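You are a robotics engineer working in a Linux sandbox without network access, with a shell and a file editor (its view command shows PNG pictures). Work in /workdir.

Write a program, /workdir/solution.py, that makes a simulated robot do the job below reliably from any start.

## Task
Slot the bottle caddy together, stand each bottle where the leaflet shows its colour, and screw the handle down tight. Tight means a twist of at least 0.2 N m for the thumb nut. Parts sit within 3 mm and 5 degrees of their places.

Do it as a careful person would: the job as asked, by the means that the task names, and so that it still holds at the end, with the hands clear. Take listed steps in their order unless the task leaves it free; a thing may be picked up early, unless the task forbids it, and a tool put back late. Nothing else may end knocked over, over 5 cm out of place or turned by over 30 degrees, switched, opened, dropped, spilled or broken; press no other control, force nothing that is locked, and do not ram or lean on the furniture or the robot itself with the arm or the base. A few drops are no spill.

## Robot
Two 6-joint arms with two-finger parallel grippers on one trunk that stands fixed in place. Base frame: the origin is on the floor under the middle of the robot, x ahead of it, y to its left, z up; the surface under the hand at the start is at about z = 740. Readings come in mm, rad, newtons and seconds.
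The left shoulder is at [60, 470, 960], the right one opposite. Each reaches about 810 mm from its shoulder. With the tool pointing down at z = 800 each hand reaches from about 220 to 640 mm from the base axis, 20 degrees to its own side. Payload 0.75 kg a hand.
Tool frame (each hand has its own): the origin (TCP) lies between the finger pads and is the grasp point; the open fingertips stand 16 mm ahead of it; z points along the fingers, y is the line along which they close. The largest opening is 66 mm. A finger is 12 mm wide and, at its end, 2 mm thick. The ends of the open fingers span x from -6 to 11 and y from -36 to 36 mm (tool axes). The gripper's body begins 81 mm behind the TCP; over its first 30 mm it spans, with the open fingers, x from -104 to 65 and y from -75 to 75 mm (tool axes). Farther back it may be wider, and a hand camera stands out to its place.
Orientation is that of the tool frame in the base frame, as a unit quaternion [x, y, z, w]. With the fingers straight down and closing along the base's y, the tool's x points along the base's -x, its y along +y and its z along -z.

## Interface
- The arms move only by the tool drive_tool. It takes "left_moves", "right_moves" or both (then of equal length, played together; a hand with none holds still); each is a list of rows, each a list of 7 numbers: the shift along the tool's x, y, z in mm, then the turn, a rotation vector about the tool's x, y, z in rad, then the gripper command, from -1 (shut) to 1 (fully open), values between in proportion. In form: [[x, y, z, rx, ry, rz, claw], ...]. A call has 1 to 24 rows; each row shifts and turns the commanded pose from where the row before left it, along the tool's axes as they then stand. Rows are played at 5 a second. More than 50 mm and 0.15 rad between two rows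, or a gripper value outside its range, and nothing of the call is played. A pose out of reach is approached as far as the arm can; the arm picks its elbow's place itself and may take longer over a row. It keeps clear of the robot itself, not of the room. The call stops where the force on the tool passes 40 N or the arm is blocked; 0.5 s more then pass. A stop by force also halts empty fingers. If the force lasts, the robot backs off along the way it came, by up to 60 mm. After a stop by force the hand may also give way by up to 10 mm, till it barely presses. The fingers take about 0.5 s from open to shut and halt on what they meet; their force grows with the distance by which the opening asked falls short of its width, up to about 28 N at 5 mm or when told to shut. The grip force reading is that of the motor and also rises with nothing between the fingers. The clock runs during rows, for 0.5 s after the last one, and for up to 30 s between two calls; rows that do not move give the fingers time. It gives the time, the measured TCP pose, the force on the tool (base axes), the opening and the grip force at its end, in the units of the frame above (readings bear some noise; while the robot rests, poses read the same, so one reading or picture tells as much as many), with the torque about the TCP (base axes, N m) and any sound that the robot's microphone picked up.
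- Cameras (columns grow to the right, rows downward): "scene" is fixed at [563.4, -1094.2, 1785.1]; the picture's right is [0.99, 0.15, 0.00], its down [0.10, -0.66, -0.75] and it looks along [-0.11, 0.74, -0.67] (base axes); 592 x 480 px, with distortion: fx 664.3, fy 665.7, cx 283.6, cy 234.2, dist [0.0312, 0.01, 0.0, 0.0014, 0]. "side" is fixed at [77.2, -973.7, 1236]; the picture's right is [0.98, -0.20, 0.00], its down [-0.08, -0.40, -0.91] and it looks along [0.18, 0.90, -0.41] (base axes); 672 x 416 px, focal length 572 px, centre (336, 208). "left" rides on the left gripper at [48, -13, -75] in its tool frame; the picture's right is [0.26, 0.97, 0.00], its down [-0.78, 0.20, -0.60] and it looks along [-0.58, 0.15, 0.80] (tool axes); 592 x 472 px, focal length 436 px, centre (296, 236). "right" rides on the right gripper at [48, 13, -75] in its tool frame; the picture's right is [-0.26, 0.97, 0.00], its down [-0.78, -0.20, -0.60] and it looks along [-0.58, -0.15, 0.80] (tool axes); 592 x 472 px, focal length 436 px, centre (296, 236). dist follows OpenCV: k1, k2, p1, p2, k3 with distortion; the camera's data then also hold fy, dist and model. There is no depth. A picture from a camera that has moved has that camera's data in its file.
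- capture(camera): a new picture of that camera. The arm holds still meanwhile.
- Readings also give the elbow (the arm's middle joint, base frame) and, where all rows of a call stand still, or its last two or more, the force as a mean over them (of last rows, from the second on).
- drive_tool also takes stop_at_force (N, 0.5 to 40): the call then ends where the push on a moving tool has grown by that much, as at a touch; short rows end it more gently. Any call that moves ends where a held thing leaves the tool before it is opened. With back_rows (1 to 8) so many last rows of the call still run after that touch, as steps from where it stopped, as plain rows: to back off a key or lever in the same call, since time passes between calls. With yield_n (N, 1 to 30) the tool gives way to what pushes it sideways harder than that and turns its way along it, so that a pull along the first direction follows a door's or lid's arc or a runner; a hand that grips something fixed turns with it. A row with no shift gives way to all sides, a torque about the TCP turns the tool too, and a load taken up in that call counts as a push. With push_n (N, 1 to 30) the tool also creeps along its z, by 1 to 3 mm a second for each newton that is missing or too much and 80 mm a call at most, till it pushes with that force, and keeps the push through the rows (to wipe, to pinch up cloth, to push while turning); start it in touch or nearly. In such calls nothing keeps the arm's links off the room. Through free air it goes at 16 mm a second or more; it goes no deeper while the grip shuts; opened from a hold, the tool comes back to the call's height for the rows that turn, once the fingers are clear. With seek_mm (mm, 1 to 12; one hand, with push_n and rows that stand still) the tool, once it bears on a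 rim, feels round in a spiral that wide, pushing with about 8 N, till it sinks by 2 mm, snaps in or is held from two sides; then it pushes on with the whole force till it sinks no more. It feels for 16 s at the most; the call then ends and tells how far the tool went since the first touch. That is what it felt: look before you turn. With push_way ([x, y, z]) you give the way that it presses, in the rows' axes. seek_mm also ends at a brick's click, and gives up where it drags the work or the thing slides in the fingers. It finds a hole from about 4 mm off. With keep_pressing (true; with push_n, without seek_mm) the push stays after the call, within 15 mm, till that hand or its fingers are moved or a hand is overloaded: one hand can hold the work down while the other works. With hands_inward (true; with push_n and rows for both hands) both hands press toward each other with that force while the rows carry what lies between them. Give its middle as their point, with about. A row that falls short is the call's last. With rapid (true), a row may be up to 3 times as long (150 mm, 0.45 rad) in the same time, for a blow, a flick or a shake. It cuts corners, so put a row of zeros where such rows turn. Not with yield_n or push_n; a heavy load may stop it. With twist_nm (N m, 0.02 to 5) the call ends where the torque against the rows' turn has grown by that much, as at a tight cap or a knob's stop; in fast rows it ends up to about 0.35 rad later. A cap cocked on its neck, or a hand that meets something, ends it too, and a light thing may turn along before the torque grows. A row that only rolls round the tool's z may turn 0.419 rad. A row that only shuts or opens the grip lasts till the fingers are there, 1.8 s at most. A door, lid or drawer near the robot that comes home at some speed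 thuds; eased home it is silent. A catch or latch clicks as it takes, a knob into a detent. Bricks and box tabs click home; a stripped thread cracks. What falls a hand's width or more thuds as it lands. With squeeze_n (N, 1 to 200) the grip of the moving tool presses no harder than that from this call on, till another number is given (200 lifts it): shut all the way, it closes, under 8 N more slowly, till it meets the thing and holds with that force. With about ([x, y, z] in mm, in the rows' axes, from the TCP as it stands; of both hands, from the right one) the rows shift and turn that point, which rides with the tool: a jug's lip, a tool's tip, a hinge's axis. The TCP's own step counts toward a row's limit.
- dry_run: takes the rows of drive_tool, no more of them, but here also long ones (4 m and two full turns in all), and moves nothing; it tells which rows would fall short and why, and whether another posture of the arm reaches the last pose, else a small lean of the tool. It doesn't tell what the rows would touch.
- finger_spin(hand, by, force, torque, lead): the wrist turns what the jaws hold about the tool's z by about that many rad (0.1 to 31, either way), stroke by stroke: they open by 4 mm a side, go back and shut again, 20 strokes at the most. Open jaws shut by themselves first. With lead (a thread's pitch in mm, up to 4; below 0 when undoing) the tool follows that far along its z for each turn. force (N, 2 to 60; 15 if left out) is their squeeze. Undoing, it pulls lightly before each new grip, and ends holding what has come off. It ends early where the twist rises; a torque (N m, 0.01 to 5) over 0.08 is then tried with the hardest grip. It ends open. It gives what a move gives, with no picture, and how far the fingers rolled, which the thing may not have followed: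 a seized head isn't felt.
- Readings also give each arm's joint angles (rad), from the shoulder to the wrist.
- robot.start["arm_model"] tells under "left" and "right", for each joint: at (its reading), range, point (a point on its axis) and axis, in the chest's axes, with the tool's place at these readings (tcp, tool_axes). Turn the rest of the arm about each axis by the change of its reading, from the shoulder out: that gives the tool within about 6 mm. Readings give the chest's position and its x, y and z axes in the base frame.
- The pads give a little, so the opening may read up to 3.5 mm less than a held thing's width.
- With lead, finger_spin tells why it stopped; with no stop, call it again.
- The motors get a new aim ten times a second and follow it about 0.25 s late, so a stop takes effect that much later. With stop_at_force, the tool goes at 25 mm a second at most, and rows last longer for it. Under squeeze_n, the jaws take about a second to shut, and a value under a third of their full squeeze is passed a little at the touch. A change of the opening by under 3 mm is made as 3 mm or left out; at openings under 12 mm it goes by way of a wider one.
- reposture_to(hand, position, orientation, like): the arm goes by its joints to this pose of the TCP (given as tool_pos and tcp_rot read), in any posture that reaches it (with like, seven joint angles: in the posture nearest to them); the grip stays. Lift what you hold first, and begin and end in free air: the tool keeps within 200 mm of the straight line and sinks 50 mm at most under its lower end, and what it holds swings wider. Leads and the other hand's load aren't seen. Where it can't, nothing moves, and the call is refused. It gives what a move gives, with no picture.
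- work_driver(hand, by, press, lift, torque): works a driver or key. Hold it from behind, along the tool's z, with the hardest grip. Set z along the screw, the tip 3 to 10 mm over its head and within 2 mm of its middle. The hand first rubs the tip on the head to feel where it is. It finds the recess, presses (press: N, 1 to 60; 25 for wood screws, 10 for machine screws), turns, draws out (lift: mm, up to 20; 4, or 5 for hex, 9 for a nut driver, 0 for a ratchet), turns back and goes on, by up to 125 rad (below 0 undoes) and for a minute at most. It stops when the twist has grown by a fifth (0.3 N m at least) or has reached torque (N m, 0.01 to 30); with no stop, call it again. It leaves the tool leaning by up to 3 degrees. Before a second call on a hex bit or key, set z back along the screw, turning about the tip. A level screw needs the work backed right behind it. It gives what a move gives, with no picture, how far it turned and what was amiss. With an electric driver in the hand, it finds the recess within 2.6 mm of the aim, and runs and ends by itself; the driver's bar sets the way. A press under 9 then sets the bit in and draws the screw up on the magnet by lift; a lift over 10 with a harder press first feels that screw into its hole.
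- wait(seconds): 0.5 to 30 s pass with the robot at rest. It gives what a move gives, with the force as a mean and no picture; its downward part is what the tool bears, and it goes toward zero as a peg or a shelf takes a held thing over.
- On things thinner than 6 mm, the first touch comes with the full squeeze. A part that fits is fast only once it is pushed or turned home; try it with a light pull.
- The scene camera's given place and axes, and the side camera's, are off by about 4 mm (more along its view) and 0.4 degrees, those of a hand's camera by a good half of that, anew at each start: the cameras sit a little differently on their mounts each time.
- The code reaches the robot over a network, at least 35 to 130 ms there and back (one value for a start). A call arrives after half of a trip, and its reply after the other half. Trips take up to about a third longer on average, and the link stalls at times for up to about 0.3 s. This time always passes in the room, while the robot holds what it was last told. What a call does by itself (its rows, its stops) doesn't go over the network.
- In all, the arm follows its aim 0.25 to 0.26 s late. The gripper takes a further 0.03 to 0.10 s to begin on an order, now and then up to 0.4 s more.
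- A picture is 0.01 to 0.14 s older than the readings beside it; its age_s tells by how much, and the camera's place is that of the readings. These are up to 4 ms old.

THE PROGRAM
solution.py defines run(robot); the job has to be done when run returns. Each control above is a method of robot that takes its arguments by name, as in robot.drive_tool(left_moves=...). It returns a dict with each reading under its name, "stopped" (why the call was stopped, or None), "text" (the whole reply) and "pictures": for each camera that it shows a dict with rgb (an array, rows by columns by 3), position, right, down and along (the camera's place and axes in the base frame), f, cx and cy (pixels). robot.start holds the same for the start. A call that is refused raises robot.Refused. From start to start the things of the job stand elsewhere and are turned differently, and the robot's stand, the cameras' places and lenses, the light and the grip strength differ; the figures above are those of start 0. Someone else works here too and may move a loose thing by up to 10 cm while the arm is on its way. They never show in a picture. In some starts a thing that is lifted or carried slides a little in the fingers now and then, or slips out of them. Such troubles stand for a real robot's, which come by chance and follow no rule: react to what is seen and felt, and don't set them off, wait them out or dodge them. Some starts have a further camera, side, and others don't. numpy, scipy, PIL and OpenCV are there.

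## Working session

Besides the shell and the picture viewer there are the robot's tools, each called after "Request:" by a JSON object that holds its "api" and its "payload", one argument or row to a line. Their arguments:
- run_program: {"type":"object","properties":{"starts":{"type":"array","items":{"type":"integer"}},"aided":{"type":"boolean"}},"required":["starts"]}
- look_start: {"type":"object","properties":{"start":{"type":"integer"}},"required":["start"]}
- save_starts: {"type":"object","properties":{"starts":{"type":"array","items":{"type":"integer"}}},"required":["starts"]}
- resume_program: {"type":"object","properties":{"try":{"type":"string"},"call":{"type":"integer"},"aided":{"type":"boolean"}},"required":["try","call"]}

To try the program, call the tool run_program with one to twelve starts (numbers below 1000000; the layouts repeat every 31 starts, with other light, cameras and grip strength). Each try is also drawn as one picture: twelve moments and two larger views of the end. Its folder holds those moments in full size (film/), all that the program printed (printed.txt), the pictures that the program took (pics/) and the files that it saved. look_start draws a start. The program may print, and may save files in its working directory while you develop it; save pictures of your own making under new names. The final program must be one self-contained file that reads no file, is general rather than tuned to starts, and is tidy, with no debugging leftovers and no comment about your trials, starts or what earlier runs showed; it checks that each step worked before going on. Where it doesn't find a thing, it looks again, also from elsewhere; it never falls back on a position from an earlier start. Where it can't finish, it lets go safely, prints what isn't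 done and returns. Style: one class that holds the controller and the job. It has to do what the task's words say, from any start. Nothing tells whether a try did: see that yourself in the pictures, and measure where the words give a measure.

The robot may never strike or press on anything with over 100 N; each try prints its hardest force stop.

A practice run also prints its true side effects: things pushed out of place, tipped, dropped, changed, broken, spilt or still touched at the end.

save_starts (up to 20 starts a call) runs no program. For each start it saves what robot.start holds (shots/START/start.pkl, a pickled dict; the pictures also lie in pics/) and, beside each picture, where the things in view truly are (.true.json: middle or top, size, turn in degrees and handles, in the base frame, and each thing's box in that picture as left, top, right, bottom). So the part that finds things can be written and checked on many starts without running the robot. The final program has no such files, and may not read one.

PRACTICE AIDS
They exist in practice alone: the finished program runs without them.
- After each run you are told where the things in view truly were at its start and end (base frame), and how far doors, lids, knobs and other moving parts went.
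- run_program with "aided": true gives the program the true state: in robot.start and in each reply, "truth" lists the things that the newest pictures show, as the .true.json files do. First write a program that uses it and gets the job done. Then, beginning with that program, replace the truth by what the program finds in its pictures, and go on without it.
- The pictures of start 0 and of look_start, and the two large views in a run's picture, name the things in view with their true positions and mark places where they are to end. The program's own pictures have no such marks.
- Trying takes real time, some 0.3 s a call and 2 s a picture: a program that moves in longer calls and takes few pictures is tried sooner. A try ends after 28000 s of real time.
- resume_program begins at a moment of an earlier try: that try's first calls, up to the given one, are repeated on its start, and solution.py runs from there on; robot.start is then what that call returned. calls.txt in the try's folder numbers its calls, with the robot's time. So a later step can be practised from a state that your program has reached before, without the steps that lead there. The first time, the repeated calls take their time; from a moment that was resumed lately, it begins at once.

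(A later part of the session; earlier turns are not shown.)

View /workdir/runs/052_start351/film.png

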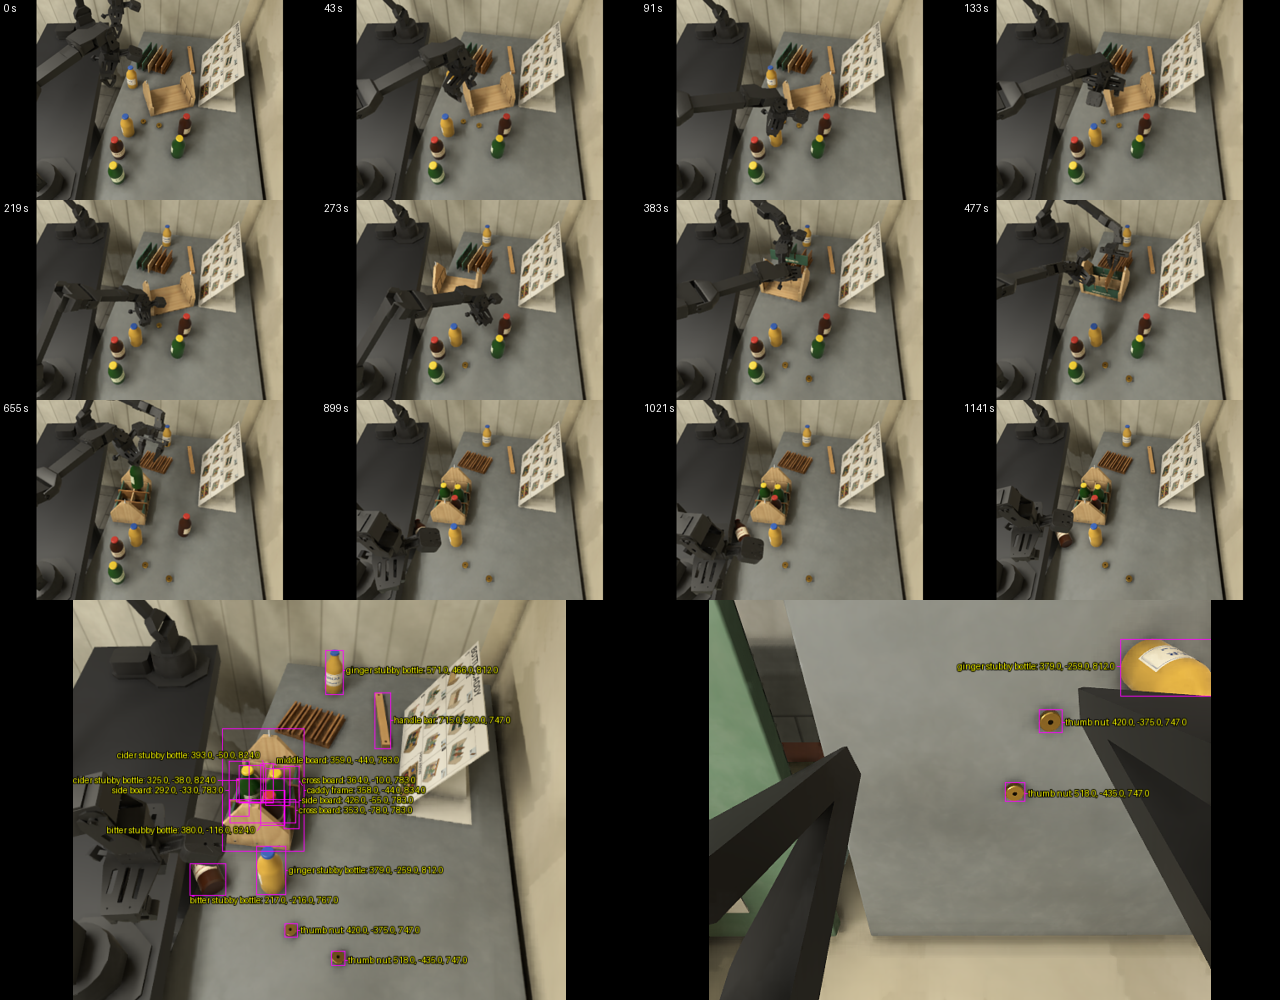

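```bash
cd /workdir && cat runs/052_start351/printed.txt; ls runs/052_start351; wc -l src/*; tail -30 runs/052_start351/calls.txt | cut -c1-160
```

```text
Trouble: the ginger slipped out of the right hand
Trouble: the bitter slipped out of the right hand
Trouble: no hand can take the bitter to its place
Trouble: no hand can take the bitter to its place
Trouble: no hand can take the bitter to its place
Trouble: no hand can take the bitter to its place
Trouble: no hand can take the bitter to its place
Not in place: bitter, ginger, ginger, handle, nut, nut.
calls.txt
film
film.png
pics
printed.txt
solution.py
   171 src/a_geometry.py
   253 src/b_shapes.py
   334 src/c_vision.py
   422 src/d_filter.py
   286 src/e_looking.py
   221 src/f_motion.py
   310 src/g_choosing.py
   517 src/h_job.py
  2514 total
603 1082.2 s drive_tool
604 1082.3 s capture
605 1084.2 s drive_tool
606 1084.2 s capture
607 1086.7 s drive_tool
608 1086.7 s capture
609 1089.0 s drive_tool
610 1089.1 s capture
611 1094.0 s drive_tool
612 1094.0 s capture
613 1097.1 s drive_tool
614 1097.2 s capture
615 1100.5 s drive_tool
616 1100.5 s capture
617 1102.8 s drive_tool
618 1104.7 s drive_tool
619 1104.8 s capture
620 1107.2 s drive_tool
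621 1107.3 s capture
622 1110.0 s drive_tool
623 1110.0 s capture
624 1112.9 s drive_tool
625 1113.0 s capture
626 1118.5 s drive_tool
627 1118.5 s capture
628 1122.0 s drive_tool
629 1122.1 s capture
630 1124.8 s drive_tool
631 1125.0 s capture
632 1140.9 s drive_tool
```

```bash
cd /workdir && cat src/g_choosing.py
```

```text
    # ------------------------------------------------------------ choosing grips and places

    def make_seats(self):
        """The places in the caddy, in the leaflet's order."""
        cells = [pose(x, y, FLOOR) for y in (CELL / 2, -CELL / 2) for x in (-CELL, 0, CELL)]
        places = {"middle": [pose(z=FLOOR)], "side": [pose(0, side * CELL, FLOOR) for side in (-1, 1)],
                  "cross": [pose(side * CELL / 2, 0, FLOOR, np.pi / 2) for side in (-1, 1)],
                  **{kind: [cell for cell, shown in zip(cells, self.cells) if shown == paint]
                     for kind, paint in BOTTLES.items()},
                  "handle": [pose(z=WALL_TOP)],
                  "nut": [pose(end * STUD_X, 0, THREAD_TOP) for end in (-1, 1)]}
        seats, parts = [], [(self.frame.shape, np.eye(4), 0)]
        for kind in places:
            for local in places[kind]:
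                others = parts + [(shape_of(kind), at, 0) for at in places[kind] if at is not local]
                seat = seat_for(kind, self.frame, local, HANDLING[kind].entry, HANDLING[kind].stops)
                seat.costs = np.where(grips(kind).rough[:, None], np.inf, seat.costs + crampedness(kind, local, others))
                seats.append(seat)
            parts += [(shape_of(kind), at, 0) for at in places[kind]]
        return seats

    def loose(self, *kinds):
        return [thing for thing in self.known(*kinds) if all(seat.thing is not thing for seat in self.seats)]

    def at_seat(self, thing, seat):
        return (np.abs(self.where(thing) - self.where(seat))[:3, 3] < (15, 15, 60)).all()

    def nearer(self, thing):
        return min(HANDS, key=lambda hand: outreach(self.arms[hand].root, self.where(thing)))

    def ease(self, kind, places, seat=None):
        """The least cost, for each hand and grip, of taking a thing from some poses or of seating it there."""
        rise, costs = (seat.entry, seat.costs) if seat else (HANDLING[kind].lift, 0)
        return np.stack([(efforts(self.arms[hand], kind, places, rise, seat is not None) + costs).min(2)
                         for hand in HANDS], 1)

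    def stance(self, hand, how, tool, leaving, free, obstacles, limit):
        """The cost, up to limit, of a tool pose, of one with the fingers free, and of some with the thing held."""
        root = self.arms[hand].root
        stages = [(tool, how.opening), (free, how.opening), *((at, how.width) for at in leaving)]
        postures = [inverse(root, at) for at, _ in stages]
        wrists = np.array([tool, stages[-1][0]]) @ [0, 0, -HAND, 1]
        cost, gap = strain(root, wrists[:, :3]).sum() + max(map(awkwardness, postures)), 25
        cost += sum(4 for side, snag in self.snags if side == hand and stride(snag, tool) < 100)
        for q, (_, width) in zip(postures, stages):
            if cost + tightness(gap) < limit:
                gap = self.room(hand, q, obstacles, gap, width)
        return cost + tightness(gap)

    def way_off(self, hand, thing):
        """The cost of the best way for a thing to leave its place, and the shifts along it.

        A bottle that stands too far out to be raised is first drawn in, just above the table.
        """
        how, arm, at, options = HANDLING[thing.kind], self.arms[hand], self.where(thing), []
        lift, out = how.entry if thing.parent is self.frame else how.lift, (at - arm.root)[:2, 3]
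        if thing.kind not in BOTTLES or thing.parent or norm(out) < arm.reach - 2:
            return 0, np.array([pose(z=lift / 2), pose(z=lift)])
        for swing in (0, -5, 5, -10, 10):
            inward = pose(yaw=swing * DEG)[:2, :2] @ unit(out) * (arm.reach - 12) - out
            shifts = np.array([*(pose(*part * inward, 14) for part in (0.1, 0.4, 0.7, 1)), pose(*inward, lift)])
            room = clearance([(shape_of(thing.kind), place) for place in shifts[1:] @ at], self.obstacles([thing]), 25)
            options.append((abs(swing) / 3 + tightness(room), shifts))
            if room >= 25:
                break
        return min(options, key=lambda option: option[0])

    def ways(self, hand, thing, grip, seat, limit, since=None, spare=0.0):
        """The costs, under limit, and turns in which to take a thing or to put it in a seat, the best first.

        Those are left out that cost more than spare over the best; rolling the wrist from the pose since costs too.
        """
        at, arm, kind = self.where(seat or thing), self.arms[hand], thing.kind
        ways, turns, obstacles, held = [], grips(kind).turns, self.obstacles([thing]), squared(kind, grip)
        tools = at @ turns @ (held if seat else grip)
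        toll, shifts = (0, [pose(z=seat.entry / 2), pose(z=seat.entry)]) if seat else self.way_off(hand, thing)
        extras = np.full(len(tools), np.inf if lies(at) else toll + overload(arm, kind, at, seat is not None))
        if since is not None:
            extras += [0.15 * (inverse(arm.root, tool)[5] - inverse(arm.root, since)[5]) ** 2 for tool in tools]
        bounds = extras + strain(arm.root, (tools @ [0, 0, -HAND, 1])[:, :3])
        for index in np.argsort(bounds):
            if bounds[index] < limit:
                tool, extra = tools[index], extras[index]
                free = raised(tool, RETREAT) if seat else tool @ pose(z=-HANDLING[kind].back)
                cost = extra + self.stance(hand, HANDLING[kind], tool, shifts @ tool, free, obstacles, limit - extra)
                if cost < limit and not seat and held is not grip:
                    cost += (10 - clearance([(shape_of(kind), tool @ inv(held))], obstacles, 10)) / 4
                if cost < limit:
                    ways.append((cost, turns[index]))
                    limit = min(limit, cost - 0.1 + spare)
        return sorted(ways, key=lambda way: way[0])

    def taking(self, thing):
        """What it costs to take a thing from among the others, for each hand and grip."""
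        return np.array([[min((cost for cost, _ in self.ways(hand, thing, grip, None, 25)), default=np.inf)
                          for grip in grips(thing.kind).tools] for hand in HANDS])

    def choose(self, things, seat, limit=45.0):
        """The best thing, hand and grip for a seat, or None."""
        kind, best, options = seat.kind, None, []
        costs, there = grips(kind).costs, self.ease(kind, self.where(seat), seat)[0]
        for thing in things:
            bounds = there + self.ease(kind, self.where(thing))[0]
            options += [(bound, thing, *index) for index, bound in np.ndenumerate(bounds)]
        for bound, thing, side, index in sorted(options, key=lambda option: option[0]):
            if bound >= limit:
                break
            hand, grip = HANDS[side], grips(kind).tools[index]
            for taking, turn in self.ways(hand, thing, grip, None, limit - there[side, index])[:1]:
                since = self.where(thing) @ turn @ grip
                for setting, _ in self.ways(hand, thing, grip, seat, limit - costs[index] - taking, since)[:1]:
                    limit = costs[index] + taking + setting
                    best = SimpleNamespace(thing=thing, hand=hand, grip=turn @ grip, cost=limit)
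        return best

    def choose_rearing(self, thing, limit=60.0):
        """The best hand, tool poses and end pose, in a fallen bottle's own axes, for standing it up, if any."""
        how, at, best = HANDLING[thing.kind], self.where(thing), (None, None, None)
        obstacles = self.obstacles([thing])
        walls = [(shape_of("table"), np.eye(4), -4), *obstacles]
        for slide in (0, 30, 60, 100):
            poses = rearing(at, slide)
            room = clearance([(thing.shape, place) for place in poses[2:]], obstacles, 25)
            base = slide / 20 + min(tightness(room), 30) + max(self.overhang(poses[-1, :3, 3]) + 30, 0) / 5
            for hand, spin, first, last in product(HANDS, range(0, 360, 15), (-120, -90, -60, 60, 90, 120),
                                                   (0, -25, 25)):
                leans = np.interp(range(len(poses)), (2, len(poses) - 1), (first, last)) * DEG
                tools = poses @ [pose(z=how.pinch) @ pointing(spin * DEG, lean) @ pose(-2) for lean in leans]
                rolled = np.ptp([inverse(self.arms[hand].root, tool)[5] for tool in tools[::3]])
                cost = base + 20 * tools[0, 2, 1] ** 2 + 2 * rolled ** 2
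                for tool, leaving in ((tools[0], []), (tools[-1], list(tools[2:-1]))):
                    if cost < limit:
                        free = tool @ pose(z=-how.back)
                        cost += self.stance(hand, how, tool, leaving, free, walls, limit - cost)
                if cost < limit:
                    best, limit = (hand, inv(at) @ tools, inv(at) @ poses[-1]), cost
        return best

    def choose_stray_grip(self, thing, limit=60.0):
        """The best hand, grip and way of handling for a board or the handle that has gone astray, if any."""
        at, best = self.where(thing), (None, None, None)
        walls = [(shape_of("table"), np.eye(4), 0), *self.obstacles([thing])]
        for (cost, grip, how), hand in product(stray_grips(thing.kind), HANDS):
            tool = at @ grip
            if cost < limit and tool[2, 2] < -0.5 and tip_height(tool) > TABLE - 1:
                leaving, free = [raised(tool, height) for height in (25, 50, 75)], tool @ pose(z=-how.back)
                cost += self.stance(hand, how, tool, leaving, free, walls, limit - cost)
                if cost < limit:
                    best, limit = (hand, grip, how), cost
        return best

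    def seating_grips(self, hand, thing, seat):
        """The grips with which a hand can put a thing in a seat, each after its cost, the best first."""
        choice = grips(thing.kind)
        options = [(base + cost, turn @ grip) for base, grip in zip(choice.costs, choice.held)
                   for cost, _ in self.ways(hand, thing, grip, seat, 45)[:1] for turn in choice.turns]
        return sorted(options, key=lambda option: option[0])

    def choose_meeting(self, giver, seat, limit=120.0):
        """The best pose in the air for passing a held thing to the other hand, and that hand's grip, if any.

        That hand is either to put the thing in a seat or to return it for a grip with which this one can.
        """
        taker, thing, best = OTHER[giver], self.arms[giver].held, (None, None)
        how, held, obstacles = pinching(HANDLING[thing.kind].width), inv(thing.local), self.obstacles([thing])
        giving, direct = (giver, held, self.arms[giver].how), self.seating_grips(taker, thing, seat)
        onward = self.seating_grips(giver, thing, seat) or [(cost + 20, grip) for cost, grip in direct]
        options = [(cost + passing(giving, (taker, grip, how)), grip) for cost, grip in direct]
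        for cost, grip, each in stray_grips(thing.kind, (22, 12) if thing.kind == "handle" else (22,)):
            cost += 10 + passing(giving, (taker, grip, how)) if each.width == how.width else np.inf
            if cost < limit and onward:
                cost += min(more + passing((taker, grip, how), (giver, last, how)) for more, last in onward[:24])
                options.append((cost, grip))
        for base, grip in sorted(options, key=lambda option: option[0]):
            if base >= limit - 8:
                break
            ways = [(held + grip)[:3, 2], ((held - grip) @ [0, 0, -HAND, 1])[:3]]
            between = Rotation.align_vectors([-UP, [0, SIDE[giver], 0]], unit(np.array(ways)))[0].as_matrix()
            for x, z, yaw, lean in product((340, 420), (1000, 1070), (0, -25, 25), (0, 25)):
                at = pose(x, 0, z, yaw * DEG, -lean * DEG) @ pose_of(between, 0) @ pose(*-thing.shape.middle)
                cost = base + tightness(clearance([(thing.shape, at)], obstacles) - 25)
                for hand, tool, each in (giving, (taker, grip, how)):
                    if cost < limit:
                        free = at @ tool @ pose(z=-each.back)
                        cost += self.stance(hand, each, at @ tool, [], free, obstacles, limit - cost)
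                if cost < limit:
                    best, limit = (at, grip), cost
        return best

    def overhang(self, points):
        """How far points lie outside the area that is surely table."""
        return (points[..., :2] @ self.table[:, :2].T + self.table[:, 2]).max(-1)

    def spots(self, thing, keep_out):
        """Free places for a thing, on the table or in the stand, and what their crowding and distance cost."""
        if thing.kind in BOARDS:
            slots = self.free([spot_for(thing.kind, self.stand, local) for local in STAND_SLOTS], *BOARDS)
            return np.array([self.where(slot) for slot in slots]), np.zeros(len(slots))
        at = self.where(thing)
        places = (np.arange(220, 720, 20)[:, None] + 1j * np.arange(-600, 600, 20)).reshape(-1, 1)
        places = level_poses(places, np.exp(1j * np.arange(0, 1 if thing.shape.round else 180, 20) * DEG))
        feet = np.c_[thing.shape.corners, np.ones(len(thing.shape.corners))] @ places.swapaxes(1, 2)
        gaps = [ground_gaps(thing.shape, places, shape, other) - allowance
                for shape, other, allowance in self.obstacles([thing]) + keep_out]
        gaps = np.min([*gaps, -10 - self.overhang(feet).max(1)], 0).clip(0, 80)
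        costs = ((80 - gaps) / 25) ** 2 + norm(places[:, :3, 3] - at[:3, 3], axis=1) / 250
        places, costs = list(places[gaps > 15]), list(costs[gaps > 15])
        if thing.kind == "nut" and not self.open_seats("handle"):
            places += [self.where(self.frame) @ pose(x, 0, HANDLE_TOP) for x in range(-70, 71, 35)]
            costs += [6.0] * 5
        return np.array(places), np.array(costs)

    def refuge(self, thing):
        """A free place on the table that a hand reaches well, or else the place where a thing is."""
        places, costs = self.spots(thing, [])
        if not len(places):
            return spot_for(thing.kind, None, pose(*thing.local[:2, 3], TABLE, heading(thing.local)))
        costs += self.ease(thing.kind, places, spot_for(thing.kind, None, None)).min((1, 2))
        return spot_for(thing.kind, None, places[costs.argmin()])

    def choose_spot(self, thing, seats, keep_out=()):
        """The plan and the free place to which to take a thing, so that it goes on well to one of some seats."""
        kind, (places, costs), taking = thing.kind, self.spots(thing, list(keep_out)), self.taking(thing)
        parent, best, least = self.stand if kind in BOARDS else None, (None, None), np.inf
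        if len(places):
            seating = np.min([self.ease(kind, self.site @ seat.local, seat) for seat in seats], 0)
            bounds = (costs + (self.ease(kind, places, spot_for(kind, None, None)) + taking).min((1, 2))
                      + (self.ease(kind, places) + seating).min((1, 2)).clip(0, 50))
            for _ in range(25):
                index = bounds.argmin()
                if bounds[index] >= least - 4:
                    break
                spot = spot_for(kind, parent, inv(self.where(parent)) @ places[index])
                plan = self.choose([thing], spot)
                cost = costs[index] + plan.cost + min((self.taking(spot) + seating).min(), 50) if plan else np.inf
                if cost < least:
                    best, least = (plan, spot), cost
                bounds[outreach(places[index], places) < 30] += 100
        return best

    def workplace_costs(self, frames, kinds):
        """What it would cost to fill the open seats of some kinds with the frame at each of some poses."""
        total, batches = np.zeros(len(frames)), np.array_split(frames, 10)
        for kind in filter(self.loose, kinds):
            things = self.loose(kind)
            seats = self.open_seats(kind)[:len(things)]
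            there = np.array([np.vstack([self.ease(kind, batch @ seat.local, seat) for batch in batches])
                              for seat in seats])
            there += 3 * (there - 15).clip(0)
            here = self.ease(kind, [self.where(thing) for thing in things])
            if kind not in ROUND:
                here = np.minimum(here + 25, [self.taking(thing) for thing in things])
            if kind in BOARDS:
                here[:, HANDS.index(OTHER[self.nearer(self.stand)])] = np.inf
            here -= here.min((1, 2), keepdims=True)
            costs = (there + here[:, None, None]).min((3, 4))
            if kind not in BOARDS:
                regripped = 6 + (there.min(3) + here.min(2)[:, None, None]).min(3)
                costs = np.minimum(np.minimum(costs, regripped), HANDLING[kind].relay + there.min((2, 3)))
            total += np.min([costs[order, range(len(seats))].sum(0)
                             for order in permutations(range(len(things)), len(seats))], 0)
        return total

    def berth_gaps(self, thing, frames):
        return ground_gaps(self.frame.shape, frames, thing.shape, self.where(thing))

    def terrain(self):
        """Charts of what it costs to pass a place with the frame, to clear it for work, and to hold a wall there."""
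        frames = level_poses(PLACES, WAYS)
        feet = np.c_[box(-100, 100, -65, 65, 0, 0)[:4], np.ones(4)]
        brink, fixed, clutter, clearing = self.overhang(feet @ frames.swapaxes(1, 2)).max(1).clip(0), 1, 0, 0
        for thing in self.loose("stand", "leaflet", *BOARDS):
            fixed = np.minimum(fixed, self.berth_gaps(thing, frames) / (50 if thing is self.leaflet else 25))
        for thing in self.loose(*ROUND, "handle"):
            gaps, effort = self.berth_gaps(thing, frames), (self.taking(thing) + grips(thing.kind).costs).min()
            cost = min(effort / 2, 21) + (2 if thing.kind == "nut" else 4)
            clutter += cost * ((35 - gaps) / 20).clip(0, 1)
            clearing += cost * ((ELBOW_ROOM + 10 - gaps) / 20).clip(0, 1) * (thing.kind in BOTTLES)
        hazards = brink + (4 - 4 * fixed) ** 2
        clearing += hazards + ((325 - frames[:, 0, 3]).clip(0) / 8) ** 2 + (frames[:, 1, 3] / 70) ** 2
        hazards = (hazards + clutter).reshape(PLACES.shape)
        hazards[[0, -1]] = hazards[:, [0, -1]] = 100
        holds = [(self.ease("frame", frames @ wall(end)) + grips("frame").costs / 2).min(2).T for end in (1, -1)]
        return SimpleNamespace(hazards=hazards, clearing=clearing.reshape(PLACES.shape),
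                               holds=np.concatenate(np.reshape(holds, (2, 2, *PLACES.shape)), 3))

    def stage_charts(self, terrain):
        """For each stage that is still to do, the charts of doing it where the frame is, and of dragging it first."""
        charts, chart, free = [], 0, terrain.hazards < 80
        for kinds in reversed(STAGES):
            if self.open_seats(*kinds):
                work = np.full(PLACES.shape, np.inf)
                work[free] = self.workplace_costs(level_poses(PLACES[free], WAYS[free]), kinds)
                staying = 1.5 * work.clip(0, 150) + terrain.clearing + chart
                chart = prospects(terrain, staying)
                charts.insert(0, (staying, chart))
        return charts

    def choose_drag(self, end, path, but):
        """The best hand and grip, in the frame's own axes, for a drag, or None."""
        best, limit, obstacles = None, 25.0, self.obstacles([self.frame, *but])
        for hand, turn, index in product(HANDS, grips("frame").turns, np.argsort(grips("frame").costs)):
            grip, cost = wall(end) @ turn @ grips("frame").tools[index], grips("frame").costs[index]
            for at in path[::4]:
                free = at @ grip @ pose(z=-HANDLING["frame"].back)
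                cost += self.stance(hand, HANDLING["frame"], at @ grip, [], free, obstacles, 2 * (limit - cost)) / 2
            if cost < limit:
                best, limit = (hand, grip), cost
        return best
```

```bash
cd /workdir && sed -n 1,260p src/h_job.py
```

```text
    # ------------------------------------------------------------ handling things

    def reparent(self, thing, parent, spread):
        self.anchor(thing, parent, inv(self.where(parent)) @ self.where(thing), spread)

    def confirm(self, hand, thing):
        """Looks whether a thing is where it was thought to be, and searches for it if it is not."""
        views = [self.look(hand)]
        if thing in views[0].seen or thing.parent in HANDS:
            return thing in views[0].seen
        thing = self.stand if thing.parent is self.stand else thing
        if self.face(hand, [(thing, self.where(thing))], distances=(400, 480), leans=(-20, -5, 10)):
            views.append(self.snap(hand))
        if self.astray(thing) or not self.find(thing, views):
            thing.lost = True
            self.survey()
        return False

    def take_hold(self, hand, thing, grip, how=None):
        """Shuts the fingers on a thing, with a look at it first. False if it has moved or escaped them.

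        A handle that escapes them may have rolled over, so it is searched for anew.
        """
        arm, expected = self.arms[hand], self.where(thing) @ grip
        arm.how, self.venture = how or HANDLING[thing.kind], (hand, expected)
        self.rest(OTHER[hand])
        self.set_claw(hand, arm.how.opening)
        self.travel(hand, expected @ pose(z=-arm.how.back))
        arm.way_out = self.tool(hand)
        self.loosen(thing, 0.2 * self.play(thing))
        if not self.confirm(hand, thing):
            return False
        if norm(step_between(expected, self.where(thing) @ grip) * IN_MM) > 4:
            self.move(hand, self.where(thing) @ grip @ pose(z=13 - arm.how.back))
            self.look(hand)
        if arm.how.opening < arm.how.width + 6:
            self.line_up(hand, thing, grip @ pose(z=-28))
        if self.move(hand, grounded(self.where(thing) @ grip), 10):
            self.set_claw(hand, 0)
            if self.holds(hand):
                return True
        self.snags.append(self.venture)
        self.let_go(hand)
        if thing.kind == "handle" and not thing.parent:
            thing.lost, thing.fell_at = True, thing.local[:3, 3]
            self.survey()
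        return False

    def line_up(self, hand, thing, local):
        """Brings the tool along its axis to a pose near a thing, till the fingers are centred there."""
        for _ in range(4):
            self.move(hand, self.where(thing) @ local @ [pose(z=-12), np.eye(4)], 7)
            self.look(hand)
            if abs(step_between(self.tool(hand), self.where(thing) @ local)[1]) < 0.7:
                break

    def holds(self, hand, give=3.3):
        """Whether the opening fits the thing that is being handled, with the pads giving by so much at most."""
        return self.arms[hand].how.width - give < self.width(hand) < self.arms[hand].how.opening - 3

    def let_go(self, hand):
        """Opens the fingers and takes them clear."""
        arm = self.arms[hand]
        arm.held = None
        self.set_claw(hand, arm.how.opening)
        tool = self.tool(hand)
        self.move(hand, tool @ pose(z=-arm.how.back) if arm.how.axial else raised(tool, RETREAT), 10)

    def attach(self, hand, thing, grip):
        """Notes that a thing is now held; the pads have centred it, and have squared it unless it is a bottle."""
        free = thing.kind in BOTTLES
        off = step_between(grip, inv(self.where(thing)) @ self.tool(hand)) * [1, 0, 1, free, 1, free]
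        local = inv(squared(thing.kind, grip) @ step_pose(off))
        self.anchor(thing, hand, local, resting(thing.kind, 0, 0.6 * grip[0, 1]))
        self.loosen(thing, 0.3 * self.play(thing))
        self.arms[hand].held = thing

    def pick(self, plan):
        """Grips a thing and lifts it, and notes where it can be put back. False if it was not got hold of."""
        hand, arm, thing = plan.hand, self.arms[plan.hand], plan.thing
        if not self.take_hold(hand, thing, plan.grip):
            return False
        tool = self.tool(hand, arm.goal)
        path, local = self.way_off(hand, thing)[1] @ tool, thing.local @ plan.grip @ inv(squared(thing.kind, plan.grip))
        if thing.kind == "nut" or not (thing.parent is self.frame or self.astray(thing)):
            thing.home = spot_for(thing.kind, thing.parent, pose(*(path[-1] - tool)[:2, 3]) @ local)
        self.lift(hand, thing, plan.grip, path)
        return True

    def lift(self, hand, thing, grip, path):
        self.attach(hand, thing, grip)
        self.arms[hand].way_out = path[-1]
        if not self.move(hand, path, 10) and not self.move(hand, path[-1], 10):
            raise RuntimeError(f"the {hand} arm can't lift the {thing.kind}")
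        self.watch(hand, [hand])

    def check_load(self, hand):
        arm = self.arms[hand]
        if arm.held and not self.holds(hand, 2 + 0.3 * arm.how.width):
            thing, arm.held = arm.held, None
            self.reparent(thing, None, 0)
            thing.lost, thing.fell_at, self.venture = True, thing.local[:3, 3], None
            arm.way_out = raised(self.tool(hand), RETREAT)
            raise RuntimeError(f"the {thing.kind} slipped out of the {hand} hand")

    def misfit(self, thing, at):
        """How far a thing's lower ends lie beside and above those of a pose, at the most."""
        ends = np.outer((-1, 1), (0 if thing.shape.round else thing.shape.high[0], 0, 0))
        misses = [carry(inv(at @ turn) @ self.where(thing), ends) - ends for turn in (np.eye(4), pose(yaw=np.pi))]
        miss = min(misses, key=norm)
        return norm(miss[:, :2], axis=1).max(), miss[:, 2].max()

    def jostle_frame(self, shift):
        self.loosen(self.frame, np.diag(np.square([shift, shift, 0, 0, 0, shift / 100])))

    def watch(self, hand, hands, slip=0.1):
        """Looks at a held thing, which may have shifted in the fingers, with some hands."""
        self.check_load(hand)
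        self.loosen(self.arms[hand].held, slip * self.play(self.arms[hand].held))
        self.jostle_frame(0.3)
        for each in hands:
            self.look(each)

    def approach(self, hand, seat):
        """Carries a held thing to above a seat, and gives the turn in which it is to go in."""
        thing = self.arms[hand].held
        self.rest(OTHER[hand])
        for _, turn in self.ways(hand, thing, inv(thing.local), seat, 60, self.tool(hand), 8)[:5]:
            self.venture = (hand, self.where(seat) @ turn @ inv(thing.local))
            if self.try_travel(hand, raised(self.venture[1], seat.entry)):
                self.arms[hand].way_out = self.tool(hand)
                return turn
        raise RuntimeError(f"the {hand} arm can't bring the {thing.kind} to its place")

    def lower(self, hand, seat, turn, stops, hands):
        """Takes a held thing down from stop to stop, and back up by one where it catches.

        Each stop is come to from above, also to aim anew, as the joints' friction is then always the same.
        """
        thing, index, aims, at = self.arms[hand].held, 0, 0, turn
        for _ in range(30):
            if seat.parent and seat.parent.misses > 1:
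                raise RuntimeError(f"the {seat.parent.kind} is not where it was")
            height, allowed = stops[index]
            path = [grounded(raised(self.where(seat) @ at, height or -3) @ inv(thing.local))]
            q = inverse(self.arms[hand].root, path[0])
            if self.room(hand, q, self.obstacles([thing]), 0, self.width(hand)) < -3:
                raise RuntimeError(f"the {thing.kind} has shifted too far in the fingers")
            if height and (self.tool(hand) - path[0])[2, 3] < 5:
                path.insert(0, raised(path[0], 10))
            if not self.move(hand, path, 7, np.zeros(3)):
                raise RuntimeError(f"the {hand} arm was stopped")
            self.watch(hand, hands)
            beside, above = self.misfit(thing, raised(self.where(seat) @ at, height))
            if index and above > (5.5 if height else allowed):
                index, aims = index - 1, 0
                at = pose(*self.rng.normal(0, 0.3 * stops[index][1], 2)) @ turn
                self.loosen(thing, 4 * self.play(thing))
            elif height == 0:
                return
            else:
                self.trim(hand)
                index, aims = (index, aims + 1) if beside > allowed and aims < 4 else (index + 1, 0)
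        raise RuntimeError(f"the {thing.kind} does not go into its place")

    def leave(self, hand, seat, turn, hands):
        """Lets go of a thing that rests in a seat, and tells whether it is seen there."""
        thing, at = self.arms[hand].held, self.where(seat) @ turn
        at[:2, 3] = self.where(thing)[:2, 3]
        self.anchor(thing, None, at, 0)
        self.reparent(thing, seat.parent, 0)
        self.loosen(thing, 0.5 * self.play(thing))
        self.let_go(hand)
        return any([thing in self.look(each).seen for each in hands])

    def deliver(self, hand, seat):
        """Carries a held thing to a seat and leaves it there; where it has to fit, the other hand watches."""
        thing, hands = self.arms[hand].held, [hand]
        turn = self.approach(hand, seat)
        if seat.parent:
            at, root = self.where(seat) @ turn, self.arms[hand].root
            beside = arm_parts(hand, root, inverse(root, at @ inv(thing.local)), self.width(hand))
            sights = [(thing, raised(at, seat.stops[0][0])), (thing, at), (seat.parent, self.where(seat.parent))]
            if self.face(OTHER[hand], sights, beside=beside):
                hands.insert(0, OTHER[hand])
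            self.watch(hand, hands, 0.1 if thing.shape.round else 4)
        self.lower(hand, seat, turn, seat.stops, hands)
        if thing.kind == "nut" and seat.parent:
            self.arms[hand].held = None
            self.anchor(thing, self.frame, seat.local, resting("nut", 0.3, 0))
            return self.screw(hand, thing)
        return (self.centre if thing.kind in BOTTLES and seat.parent else self.leave)(hand, seat, turn, hands)

    def centre(self, hand, seat, turn, hands):
        """Leaves a bottle in its cell, and sets it anew till it stands in the middle. Tells whether it does.

        It is measured better when it stands free than when it is held, so each new aim allows for the difference.
        """
        thing, choice, misses = self.arms[hand].held, grips(seat.kind), []
        tools = (choice.turns[:, None] @ choice.tools).reshape(-1, 4, 4)
        grip = min(tools, key=lambda tool: stride(tool, inv(thing.local)))
        for allowed in (1.3, 1.3, 1.3, 1.4, 1.5, 1.6, 1.8, 2):
            if misses:
                self.move(hand, self.where(thing) @ grip, 10)
                self.set_claw(hand, 0)
                self.attach(hand, thing, grip)
                aim = np.sum(misses[1:], 0) / (len(misses) - 0.8) + np.zeros(2)
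                self.lower(hand, seat, pose(*aim.clip(-3, 3)) @ turn, seat.stops[-2:], hands)
            held = inv(self.where(seat)) @ self.where(thing)
            if not self.leave(hand, seat, turn, hands):
                break
            if self.misfit(thing, self.where(seat))[0] < allowed:
                return True
            misses.append((held - inv(self.where(seat)) @ self.where(thing))[:2, 3])
        return False

    def regrip(self, hand, nut, aside=0):
        """Opens the fingers, turns them back, and shuts them on a nut on its stud, off its axis by aside."""
        self.set_claw(hand, HANDLING["nut"].opening)
        self.move(hand, raised(self.tool(hand), 7), 10)
        self.roll(hand, -STROKE)
        self.jostle_frame(1)
        if nut not in self.look(hand).seen and nut.misses > 1:
            raise RuntimeError("the nut is not seen on its stud")
        at, grip = self.where(nut), grips("nut").tools[0]
        self.move(hand, at @ pose(yaw=heading(inv(at) @ self.tool(hand)) - heading(grip)) @ grip @ pose(aside), 10)
        self.set_claw(hand, 0)
        if self.width(hand) < HANDLING["nut"].width / 2:
            raise RuntimeError("the fingers miss the nut on its stud")

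    def twist(self, hand):
        """Turns a gripped nut on in small steps while the pads stay on it, and gives the greatest twist read."""
        width, most = self.width(hand), 0
        for _ in range(13):
            self.roll(hand, self.arms[hand].goal[5] + 0.05, 0.03)
            most = max(most, abs(self.reading[f"{hand}_moment"][2]))
            if most >= FIRM or self.width(hand) < width - 1.5:
                break
        return most

    def run_down(self, hand, nut):
        """Turns a nut that is gripped on its stud stroke by stroke till it is down, and gives the twist on it."""
        for _ in range(14):
            start = self.joints(hand)[5]
            free = self.roll(hand, STROKE, twist_nm=0.1)
            sunk = (self.joints(hand)[5] - start) * PITCH / (2 * np.pi)
            nut.local = raised(nut.local, max(-sunk, HANDLE_TOP - nut.local[2, 3]))
            self.loosen(nut, np.diag([0, 0, 0.5, 0, 0, 0]))
            self.regrip(hand, nut)
            twist = 0 if free else self.twist(hand)
            if twist > SNUG:
                return twist
        raise RuntimeError("the nut does not run down")

    def screw(self, hand, nut):
        """Screws a gripped nut down, lets go of it, and tells whether it is down and tight.

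        Where the pads slip too soon, they grip off its middle, so that their edges catch in the knurl.
        """
```

```bash
cd /workdir && sed -n 260,520p src/h_job.py
```

```text
        """
        self.rest(OTHER[hand])
        twist = self.run_down(hand, nut)
        for aside in (0, 0, 1.5, 2.5, 2, 3):
            if twist < FIRM:
                self.regrip(hand, nut, aside)
                twist = max(twist, self.twist(hand))
        self.let_go(hand)
        return nut in self.look(hand).seen and nut.local[2, 3] < HANDLE_TOP + 2 and twist > TIGHT

    def park(self, thing, seats, keep_out=()):
        """Moves a thing to a free place on the table, if it can; a bottle that bars the way to it goes first."""
        for _ in range(4):
            plan, spot = self.choose_spot(thing, seats, keep_out)
            if plan is None:
                at, root = self.where(thing) @ pose(z=HANDLING[thing.kind].pinch), self.arms[self.nearer(thing)].root
                far = outreach(root, at) - 5 if thing.kind in BOTTLES and not lies(at) else np.inf
                before = pose(*60 * unit((root - at)[:2, 3])) @ at
                bars = [other for other in self.loose(*BOTTLES) if outreach(before, self.where(other)) < 150
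                        and outreach(root, self.where(other)) < far and not lies(other.local)]
                if not any(self.park(other, self.open_seats(other.kind), [*keep_out, (thing.shape, before, 130)])
                           for other in sorted(bars, key=lambda other: outreach(before, self.where(other)))):
                    break
            elif self.pick(plan):
                self.deliver(plan.hand, spot)
                return True
        return False

    def stand_up(self, thing):
        """Tips a fallen bottle up by its cap, which pivots between the pads."""
        hand, tools, end = self.choose_rearing(thing)
        if hand and self.take_hold(hand, thing, tools[0]):
            at = self.where(thing)
            self.move(hand, at @ tools[1:], 10, np.zeros(3))
            self.anchor(thing, None, pose(*(at @ end)[:2, 3], TABLE), resting(thing.kind, 10, 0))
            self.let_go(hand)
            self.confirm(hand, thing)

    def hand_over(self, giver, seat):
        """Passes a board or the handle on its way to a seat to the other hand, and gives the one that then holds it."""
        taker, thing = OTHER[giver], self.arms[giver].held
        self.arms[giver].how = pinching(self.arms[giver].how.width)
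        at, grip = self.choose_meeting(giver, seat)
        if at is None:
            raise RuntimeError(f"the {giver} hand can't pass the {thing.kind} on")
        self.rest(taker)
        self.travel(giver, at @ inv(thing.local))
        self.watch(giver, [giver, taker] if self.face(taker, [(thing, at)]) else [giver], 4)
        if not self.take_hold(taker, thing, grip, pinching(HANDLING[thing.kind].width)):
            return giver
        self.attach(taker, thing, grip)
        self.let_go(giver)
        self.watch(taker, [taker, giver])
        return taker

    def bring(self, hand, seat):
        """Delivers a held thing, by way of the other hand if it is held amiss for that."""
        thing = self.arms[hand].held
        for _ in range(5):
            grip = inv(thing.local)
            if thing.kind in ROUND or (abs(grip[2, 1]) < 0.5 and self.ways(hand, thing, grip, seat, 60)):
                self.arms[hand].how = HANDLING[thing.kind]
                return self.deliver(hand, seat)
            hand = self.hand_over(hand, seat)
        raise RuntimeError(f"no hand gets a good grip on the {thing.kind}")

    def retrieve(self, thing):
        """Picks up a board that has gone astray and seats it, or the handle and lays it flat on the table."""
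        if self.face(self.nearer(thing), [(thing, self.where(thing))]):
            self.look(self.nearer(thing))
        if thing.kind == "handle":
            thing.home = self.refuge(thing)
        hand, grip, how = self.choose_stray_grip(thing)
        if hand and self.take_hold(hand, thing, grip, how):
            self.lift(hand, thing, grip, [raised(self.tool(hand), 75)])
            seat = self.next_seat(thing.kind) if thing.kind in BOARDS else thing.home
            if self.bring(hand, seat):
                self.tick_off(thing, seat)

    def tick_off(self, thing, seat):
        if (np.array(self.misfit(thing, self.where(seat))) < (2.5, 2)).all():
            seat.thing = thing

    def next_seat(self, kind):
        return max(self.open_seats(kind), key=lambda seat: self.where(seat)[0, 3])

    def open_seats(self, *kinds):
        return [seat for seat in self.seats if seat.kind in kinds and seat.thing is None]

    def in_the_way(self, frames, sites):
        """The zone that the frame needs on its way through some poses and at some sites, and the things in it."""
        zone = [(shape_of("berth"), at, gap) for poses, gap in ((frames, 25), (sites, ELBOW_ROOM + 10)) for at in poses]
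        things = []
        for thing in self.loose(*BOTTLES) + self.loose("handle", "nut"):
            gaps, need = self.berth_gaps(thing, frames), ELBOW_ROOM * (thing.kind in BOTTLES)
            if gaps.min() < min(gaps[0] - 3, 20) or self.berth_gaps(thing, sites).min() < need:
                things.append(thing)
        return zone, things

    def drag(self, hand, grip, path):
        """Pulls the frame along by one wall, then looks where it has got to."""
        if not self.take_hold(hand, self.frame, grip):
            return
        arm, tools = self.arms[hand], self.where(self.frame) @ inv(path[0]) @ path @ grip
        self.follow(hand, [inverse(arm.root, tool) for tool in tools], 4 * unit((tools[-1] - tools[0])[:3, 3]))
        arm.goal, arm.way = self.joints(hand), np.zeros(6)
        self.follow(hand, [self.true_joints(hand)], np.zeros(3))
        at = self.tool(hand) @ inv(grip)
        self.anchor(self.frame, None, pose(*at[:2, 3], TABLE, heading(at)), resting("frame", 8, 0.08))
        self.let_go(hand)
        self.look(hand)
        if self.face(hand, [(self.frame, self.where(self.frame))], distances=(340, 420)):
            self.confirm(hand, self.frame)

    def draw_out_stand(self):
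        """Slides the stand a little away from the robot, by one of its boards, if another is too near to be taken."""
        at, boards = self.where(self.stand), [thing for thing in self.known(*BOARDS) if thing.parent is self.stand]
        way = np.clip([245 - self.where(thing)[0, 3] for thing in boards], 0, 30).max(initial=0)
        if way < 15 or self.stand_moved or not self.has_room(self.stand, pose(way + 15) @ at):
            return
        plans = [self.choose([thing], spot_for(thing.kind, None, pose(way) @ self.where(thing))) for thing in boards]
        plan = min(filter(None, plans), key=lambda plan: plan.cost + abs(plan.thing.local[1, 3]) / 20, default=None)
        if plan and self.take_hold(plan.hand, plan.thing, plan.grip):
            before, self.stand_moved = self.tool(plan.hand), True
            self.move(plan.hand, pose(way) @ before, 5, np.zeros(3))
            self.stand.local = pose(*(self.tool(plan.hand) - before)[:2, 3]) @ self.stand.local
            self.loosen(self.stand, self.play(self.stand))
            self.let_go(plan.hand)
            self.confirm(plan.hand, self.stand)

    def foresee(self, terrain, later, drags):
        """The poses through which the frame goes by some drags and in the later stages, and where it is worked on."""
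        frames, sites = [self.where(self.frame)], []
        for stage in (*later, None):
            frames += [at for _, path in drags for at in path[2::2]]
            sites.append(frames[-1])
            drags = next(iter(drag_plans(terrain, *stage, frames[-1])), []) if stage else []
        return np.array(frames), np.array(sites)

    def make_workplace(self):
        """Brings the frame to where the arms reach the next seats to be filled, and clears the table round it."""
        self.draw_out_stand()
        terrain = self.terrain()
        stage, *later = self.stage_charts(terrain)
        for count in range(14):
            for drags in (*drag_plans(terrain, *stage, self.where(self.frame), 2 + count / 2), []):
                hold = drags and self.choose_drag(*drags[0], self.in_the_way(*self.foresee(terrain, [], drags))[1])
                if hold:
                    break
            frames, sites = self.foresee(terrain, later, drags)
            (zone, things), self.site = self.in_the_way(frames, sites), sites[-1]
            for thing in things:
                self.park(thing, self.open_seats(thing.kind), zone)
            if not drags:
                return
            hold = self.choose_drag(*drags[0], [])
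            if hold:
                self.drag(*hold, drags[0][1])

    def fill(self, seat):
        """One attempt to get a part into a seat, by way of the table where that is much easier."""
        inside = [thing for thing in self.loose() if thing.parent is self.frame and self.at_seat(thing, seat)]
        things, around = inside or self.loose(seat.kind), [(shape_of("berth"), self.where(self.frame), 45)]
        if not things:
            raise RuntimeError(f"can't find the {seat.kind}")
        plan = self.choose(things, seat) if things[0].kind == seat.kind else None
        if plan is None or seat.kind not in BOARDS:
            thing = plan.thing if plan else min(things, key=lambda thing: outreach(self.where(thing), self.where(seat)))
            least = self.ease(seat.kind, self.where(seat), seat).min()
            if plan is None or (plan.cost > least + 11 and not thing.home):
                if self.park(thing, [seat] if thing.kind == seat.kind else self.open_seats(thing.kind), around):
                    return
                plan = plan and self.choose(things, seat)
        if plan is None:
            raise RuntimeError(f"no hand can take the {seat.kind} to its place")
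        if inside and seat.kind == "nut":
            done = self.take_hold(plan.hand, plan.thing, plan.grip) and self.screw(plan.hand, plan.thing)
        else:
            done = self.pick(plan) and self.deliver(plan.hand, seat)
        if done:
            self.tick_off(plan.thing, seat)

    def tidy(self):
        """Searches for bottles that are no longer seen, and picks up what has fallen, where there is room."""
        if any(thing.misses > 2 and not thing.parent for thing in self.known(*BOTTLES)):
            self.survey()
        for thing in self.known() * 3:
            if self.astray(thing):
                self.retrieve(thing)
            elif thing.kind in BOTTLES and not thing.lost and lies(thing.local):
                self.stand_up(thing)

    def assemble(self):
        """Fills the open seats in the leaflet's order, except that a board that can't be got at waits for others."""
        self.tidy()
        for kinds in STAGES:
            settled = any(thing.parent for thing in self.known(*BOTTLES)) or any(map(self.astray, self.known(*BOARDS)))
            if self.open_seats(*kinds) and not settled:
                self.make_workplace()
            for kind in sorted(kinds, key=lambda kind: kind in BOARDS and all(map(self.astray, self.loose(kind)))):
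                for _ in range(8):
                    if self.open_seats(kind):
                        self.tidy()
                    if self.open_seats(kind):
                        self.fill(self.next_seat(kind))
                if self.open_seats(kind):
                    raise RuntimeError(f"the {kind} is not in its place")

    def recover(self):
        """Notes where something has failed, takes the hands out, and puts back what one of them still holds."""
        if self.venture:
            self.snags.append(self.venture)
        for hand, arm in self.arms.items():
            if self.load(hand) > 1 and outreach(arm.root, self.tool(hand)) > arm.reach - 25:
                arm.reach -= 20
            if arm.way_out is not None:
                self.set_claw(hand, 0 if arm.held else arm.how.opening)
                self.move(hand, pose_of(self.tool(hand)[:3, :3], arm.way_out[:3, 3]), 10)
        for hand, arm in self.arms.items():
            if arm.held:
                self.bring(hand, arm.held.home)
        self.venture = None

    def withdraw(self, hand):
        """Lowers what a hand still holds till it bears on something, lets go, and takes the hand clear."""
        thing = self.arms[hand].held
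        if thing:
            self.move(hand, raised(self.tool(hand), TABLE - self.where(thing)[2, 3]), 5, np.zeros(3), stop_at_force=15)
            self.let_go(hand)
        self.rest(hand)

    def attempt(self, step, *arguments):
        """Tells whether a step went through, and prints the trouble if it didn't."""
        try:
            step(*arguments)
        except (RuntimeError, self.robot.Refused) as trouble:
            print(f"Trouble: {trouble}")
            return False
        return True

    def work(self):
        """Does the job. After a trouble it looks anew and goes on, till several troubles come with no progress."""
        setbacks, left = [], None
        while left != [] and setbacks.count(left) < 5:
            if self.attempt(self.recover) and self.attempt(self.survey, not setbacks):
                self.seats = self.seats or self.make_seats()
                self.attempt(self.assemble)
            left = [seat.kind for seat in self.open_seats(*HANDLING)] if self.seats else ["all parts"]
            setbacks.append(left)
        if left:
            self.attempt(self.recover)
        for hand in HANDS * 2:
            self.attempt(self.withdraw, hand)
        print(f"Not in place: {', '.join(left)}." if left else "The caddy is assembled, filled and screwed tight.")


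def run(robot):
    Caddy(robot).work()
```

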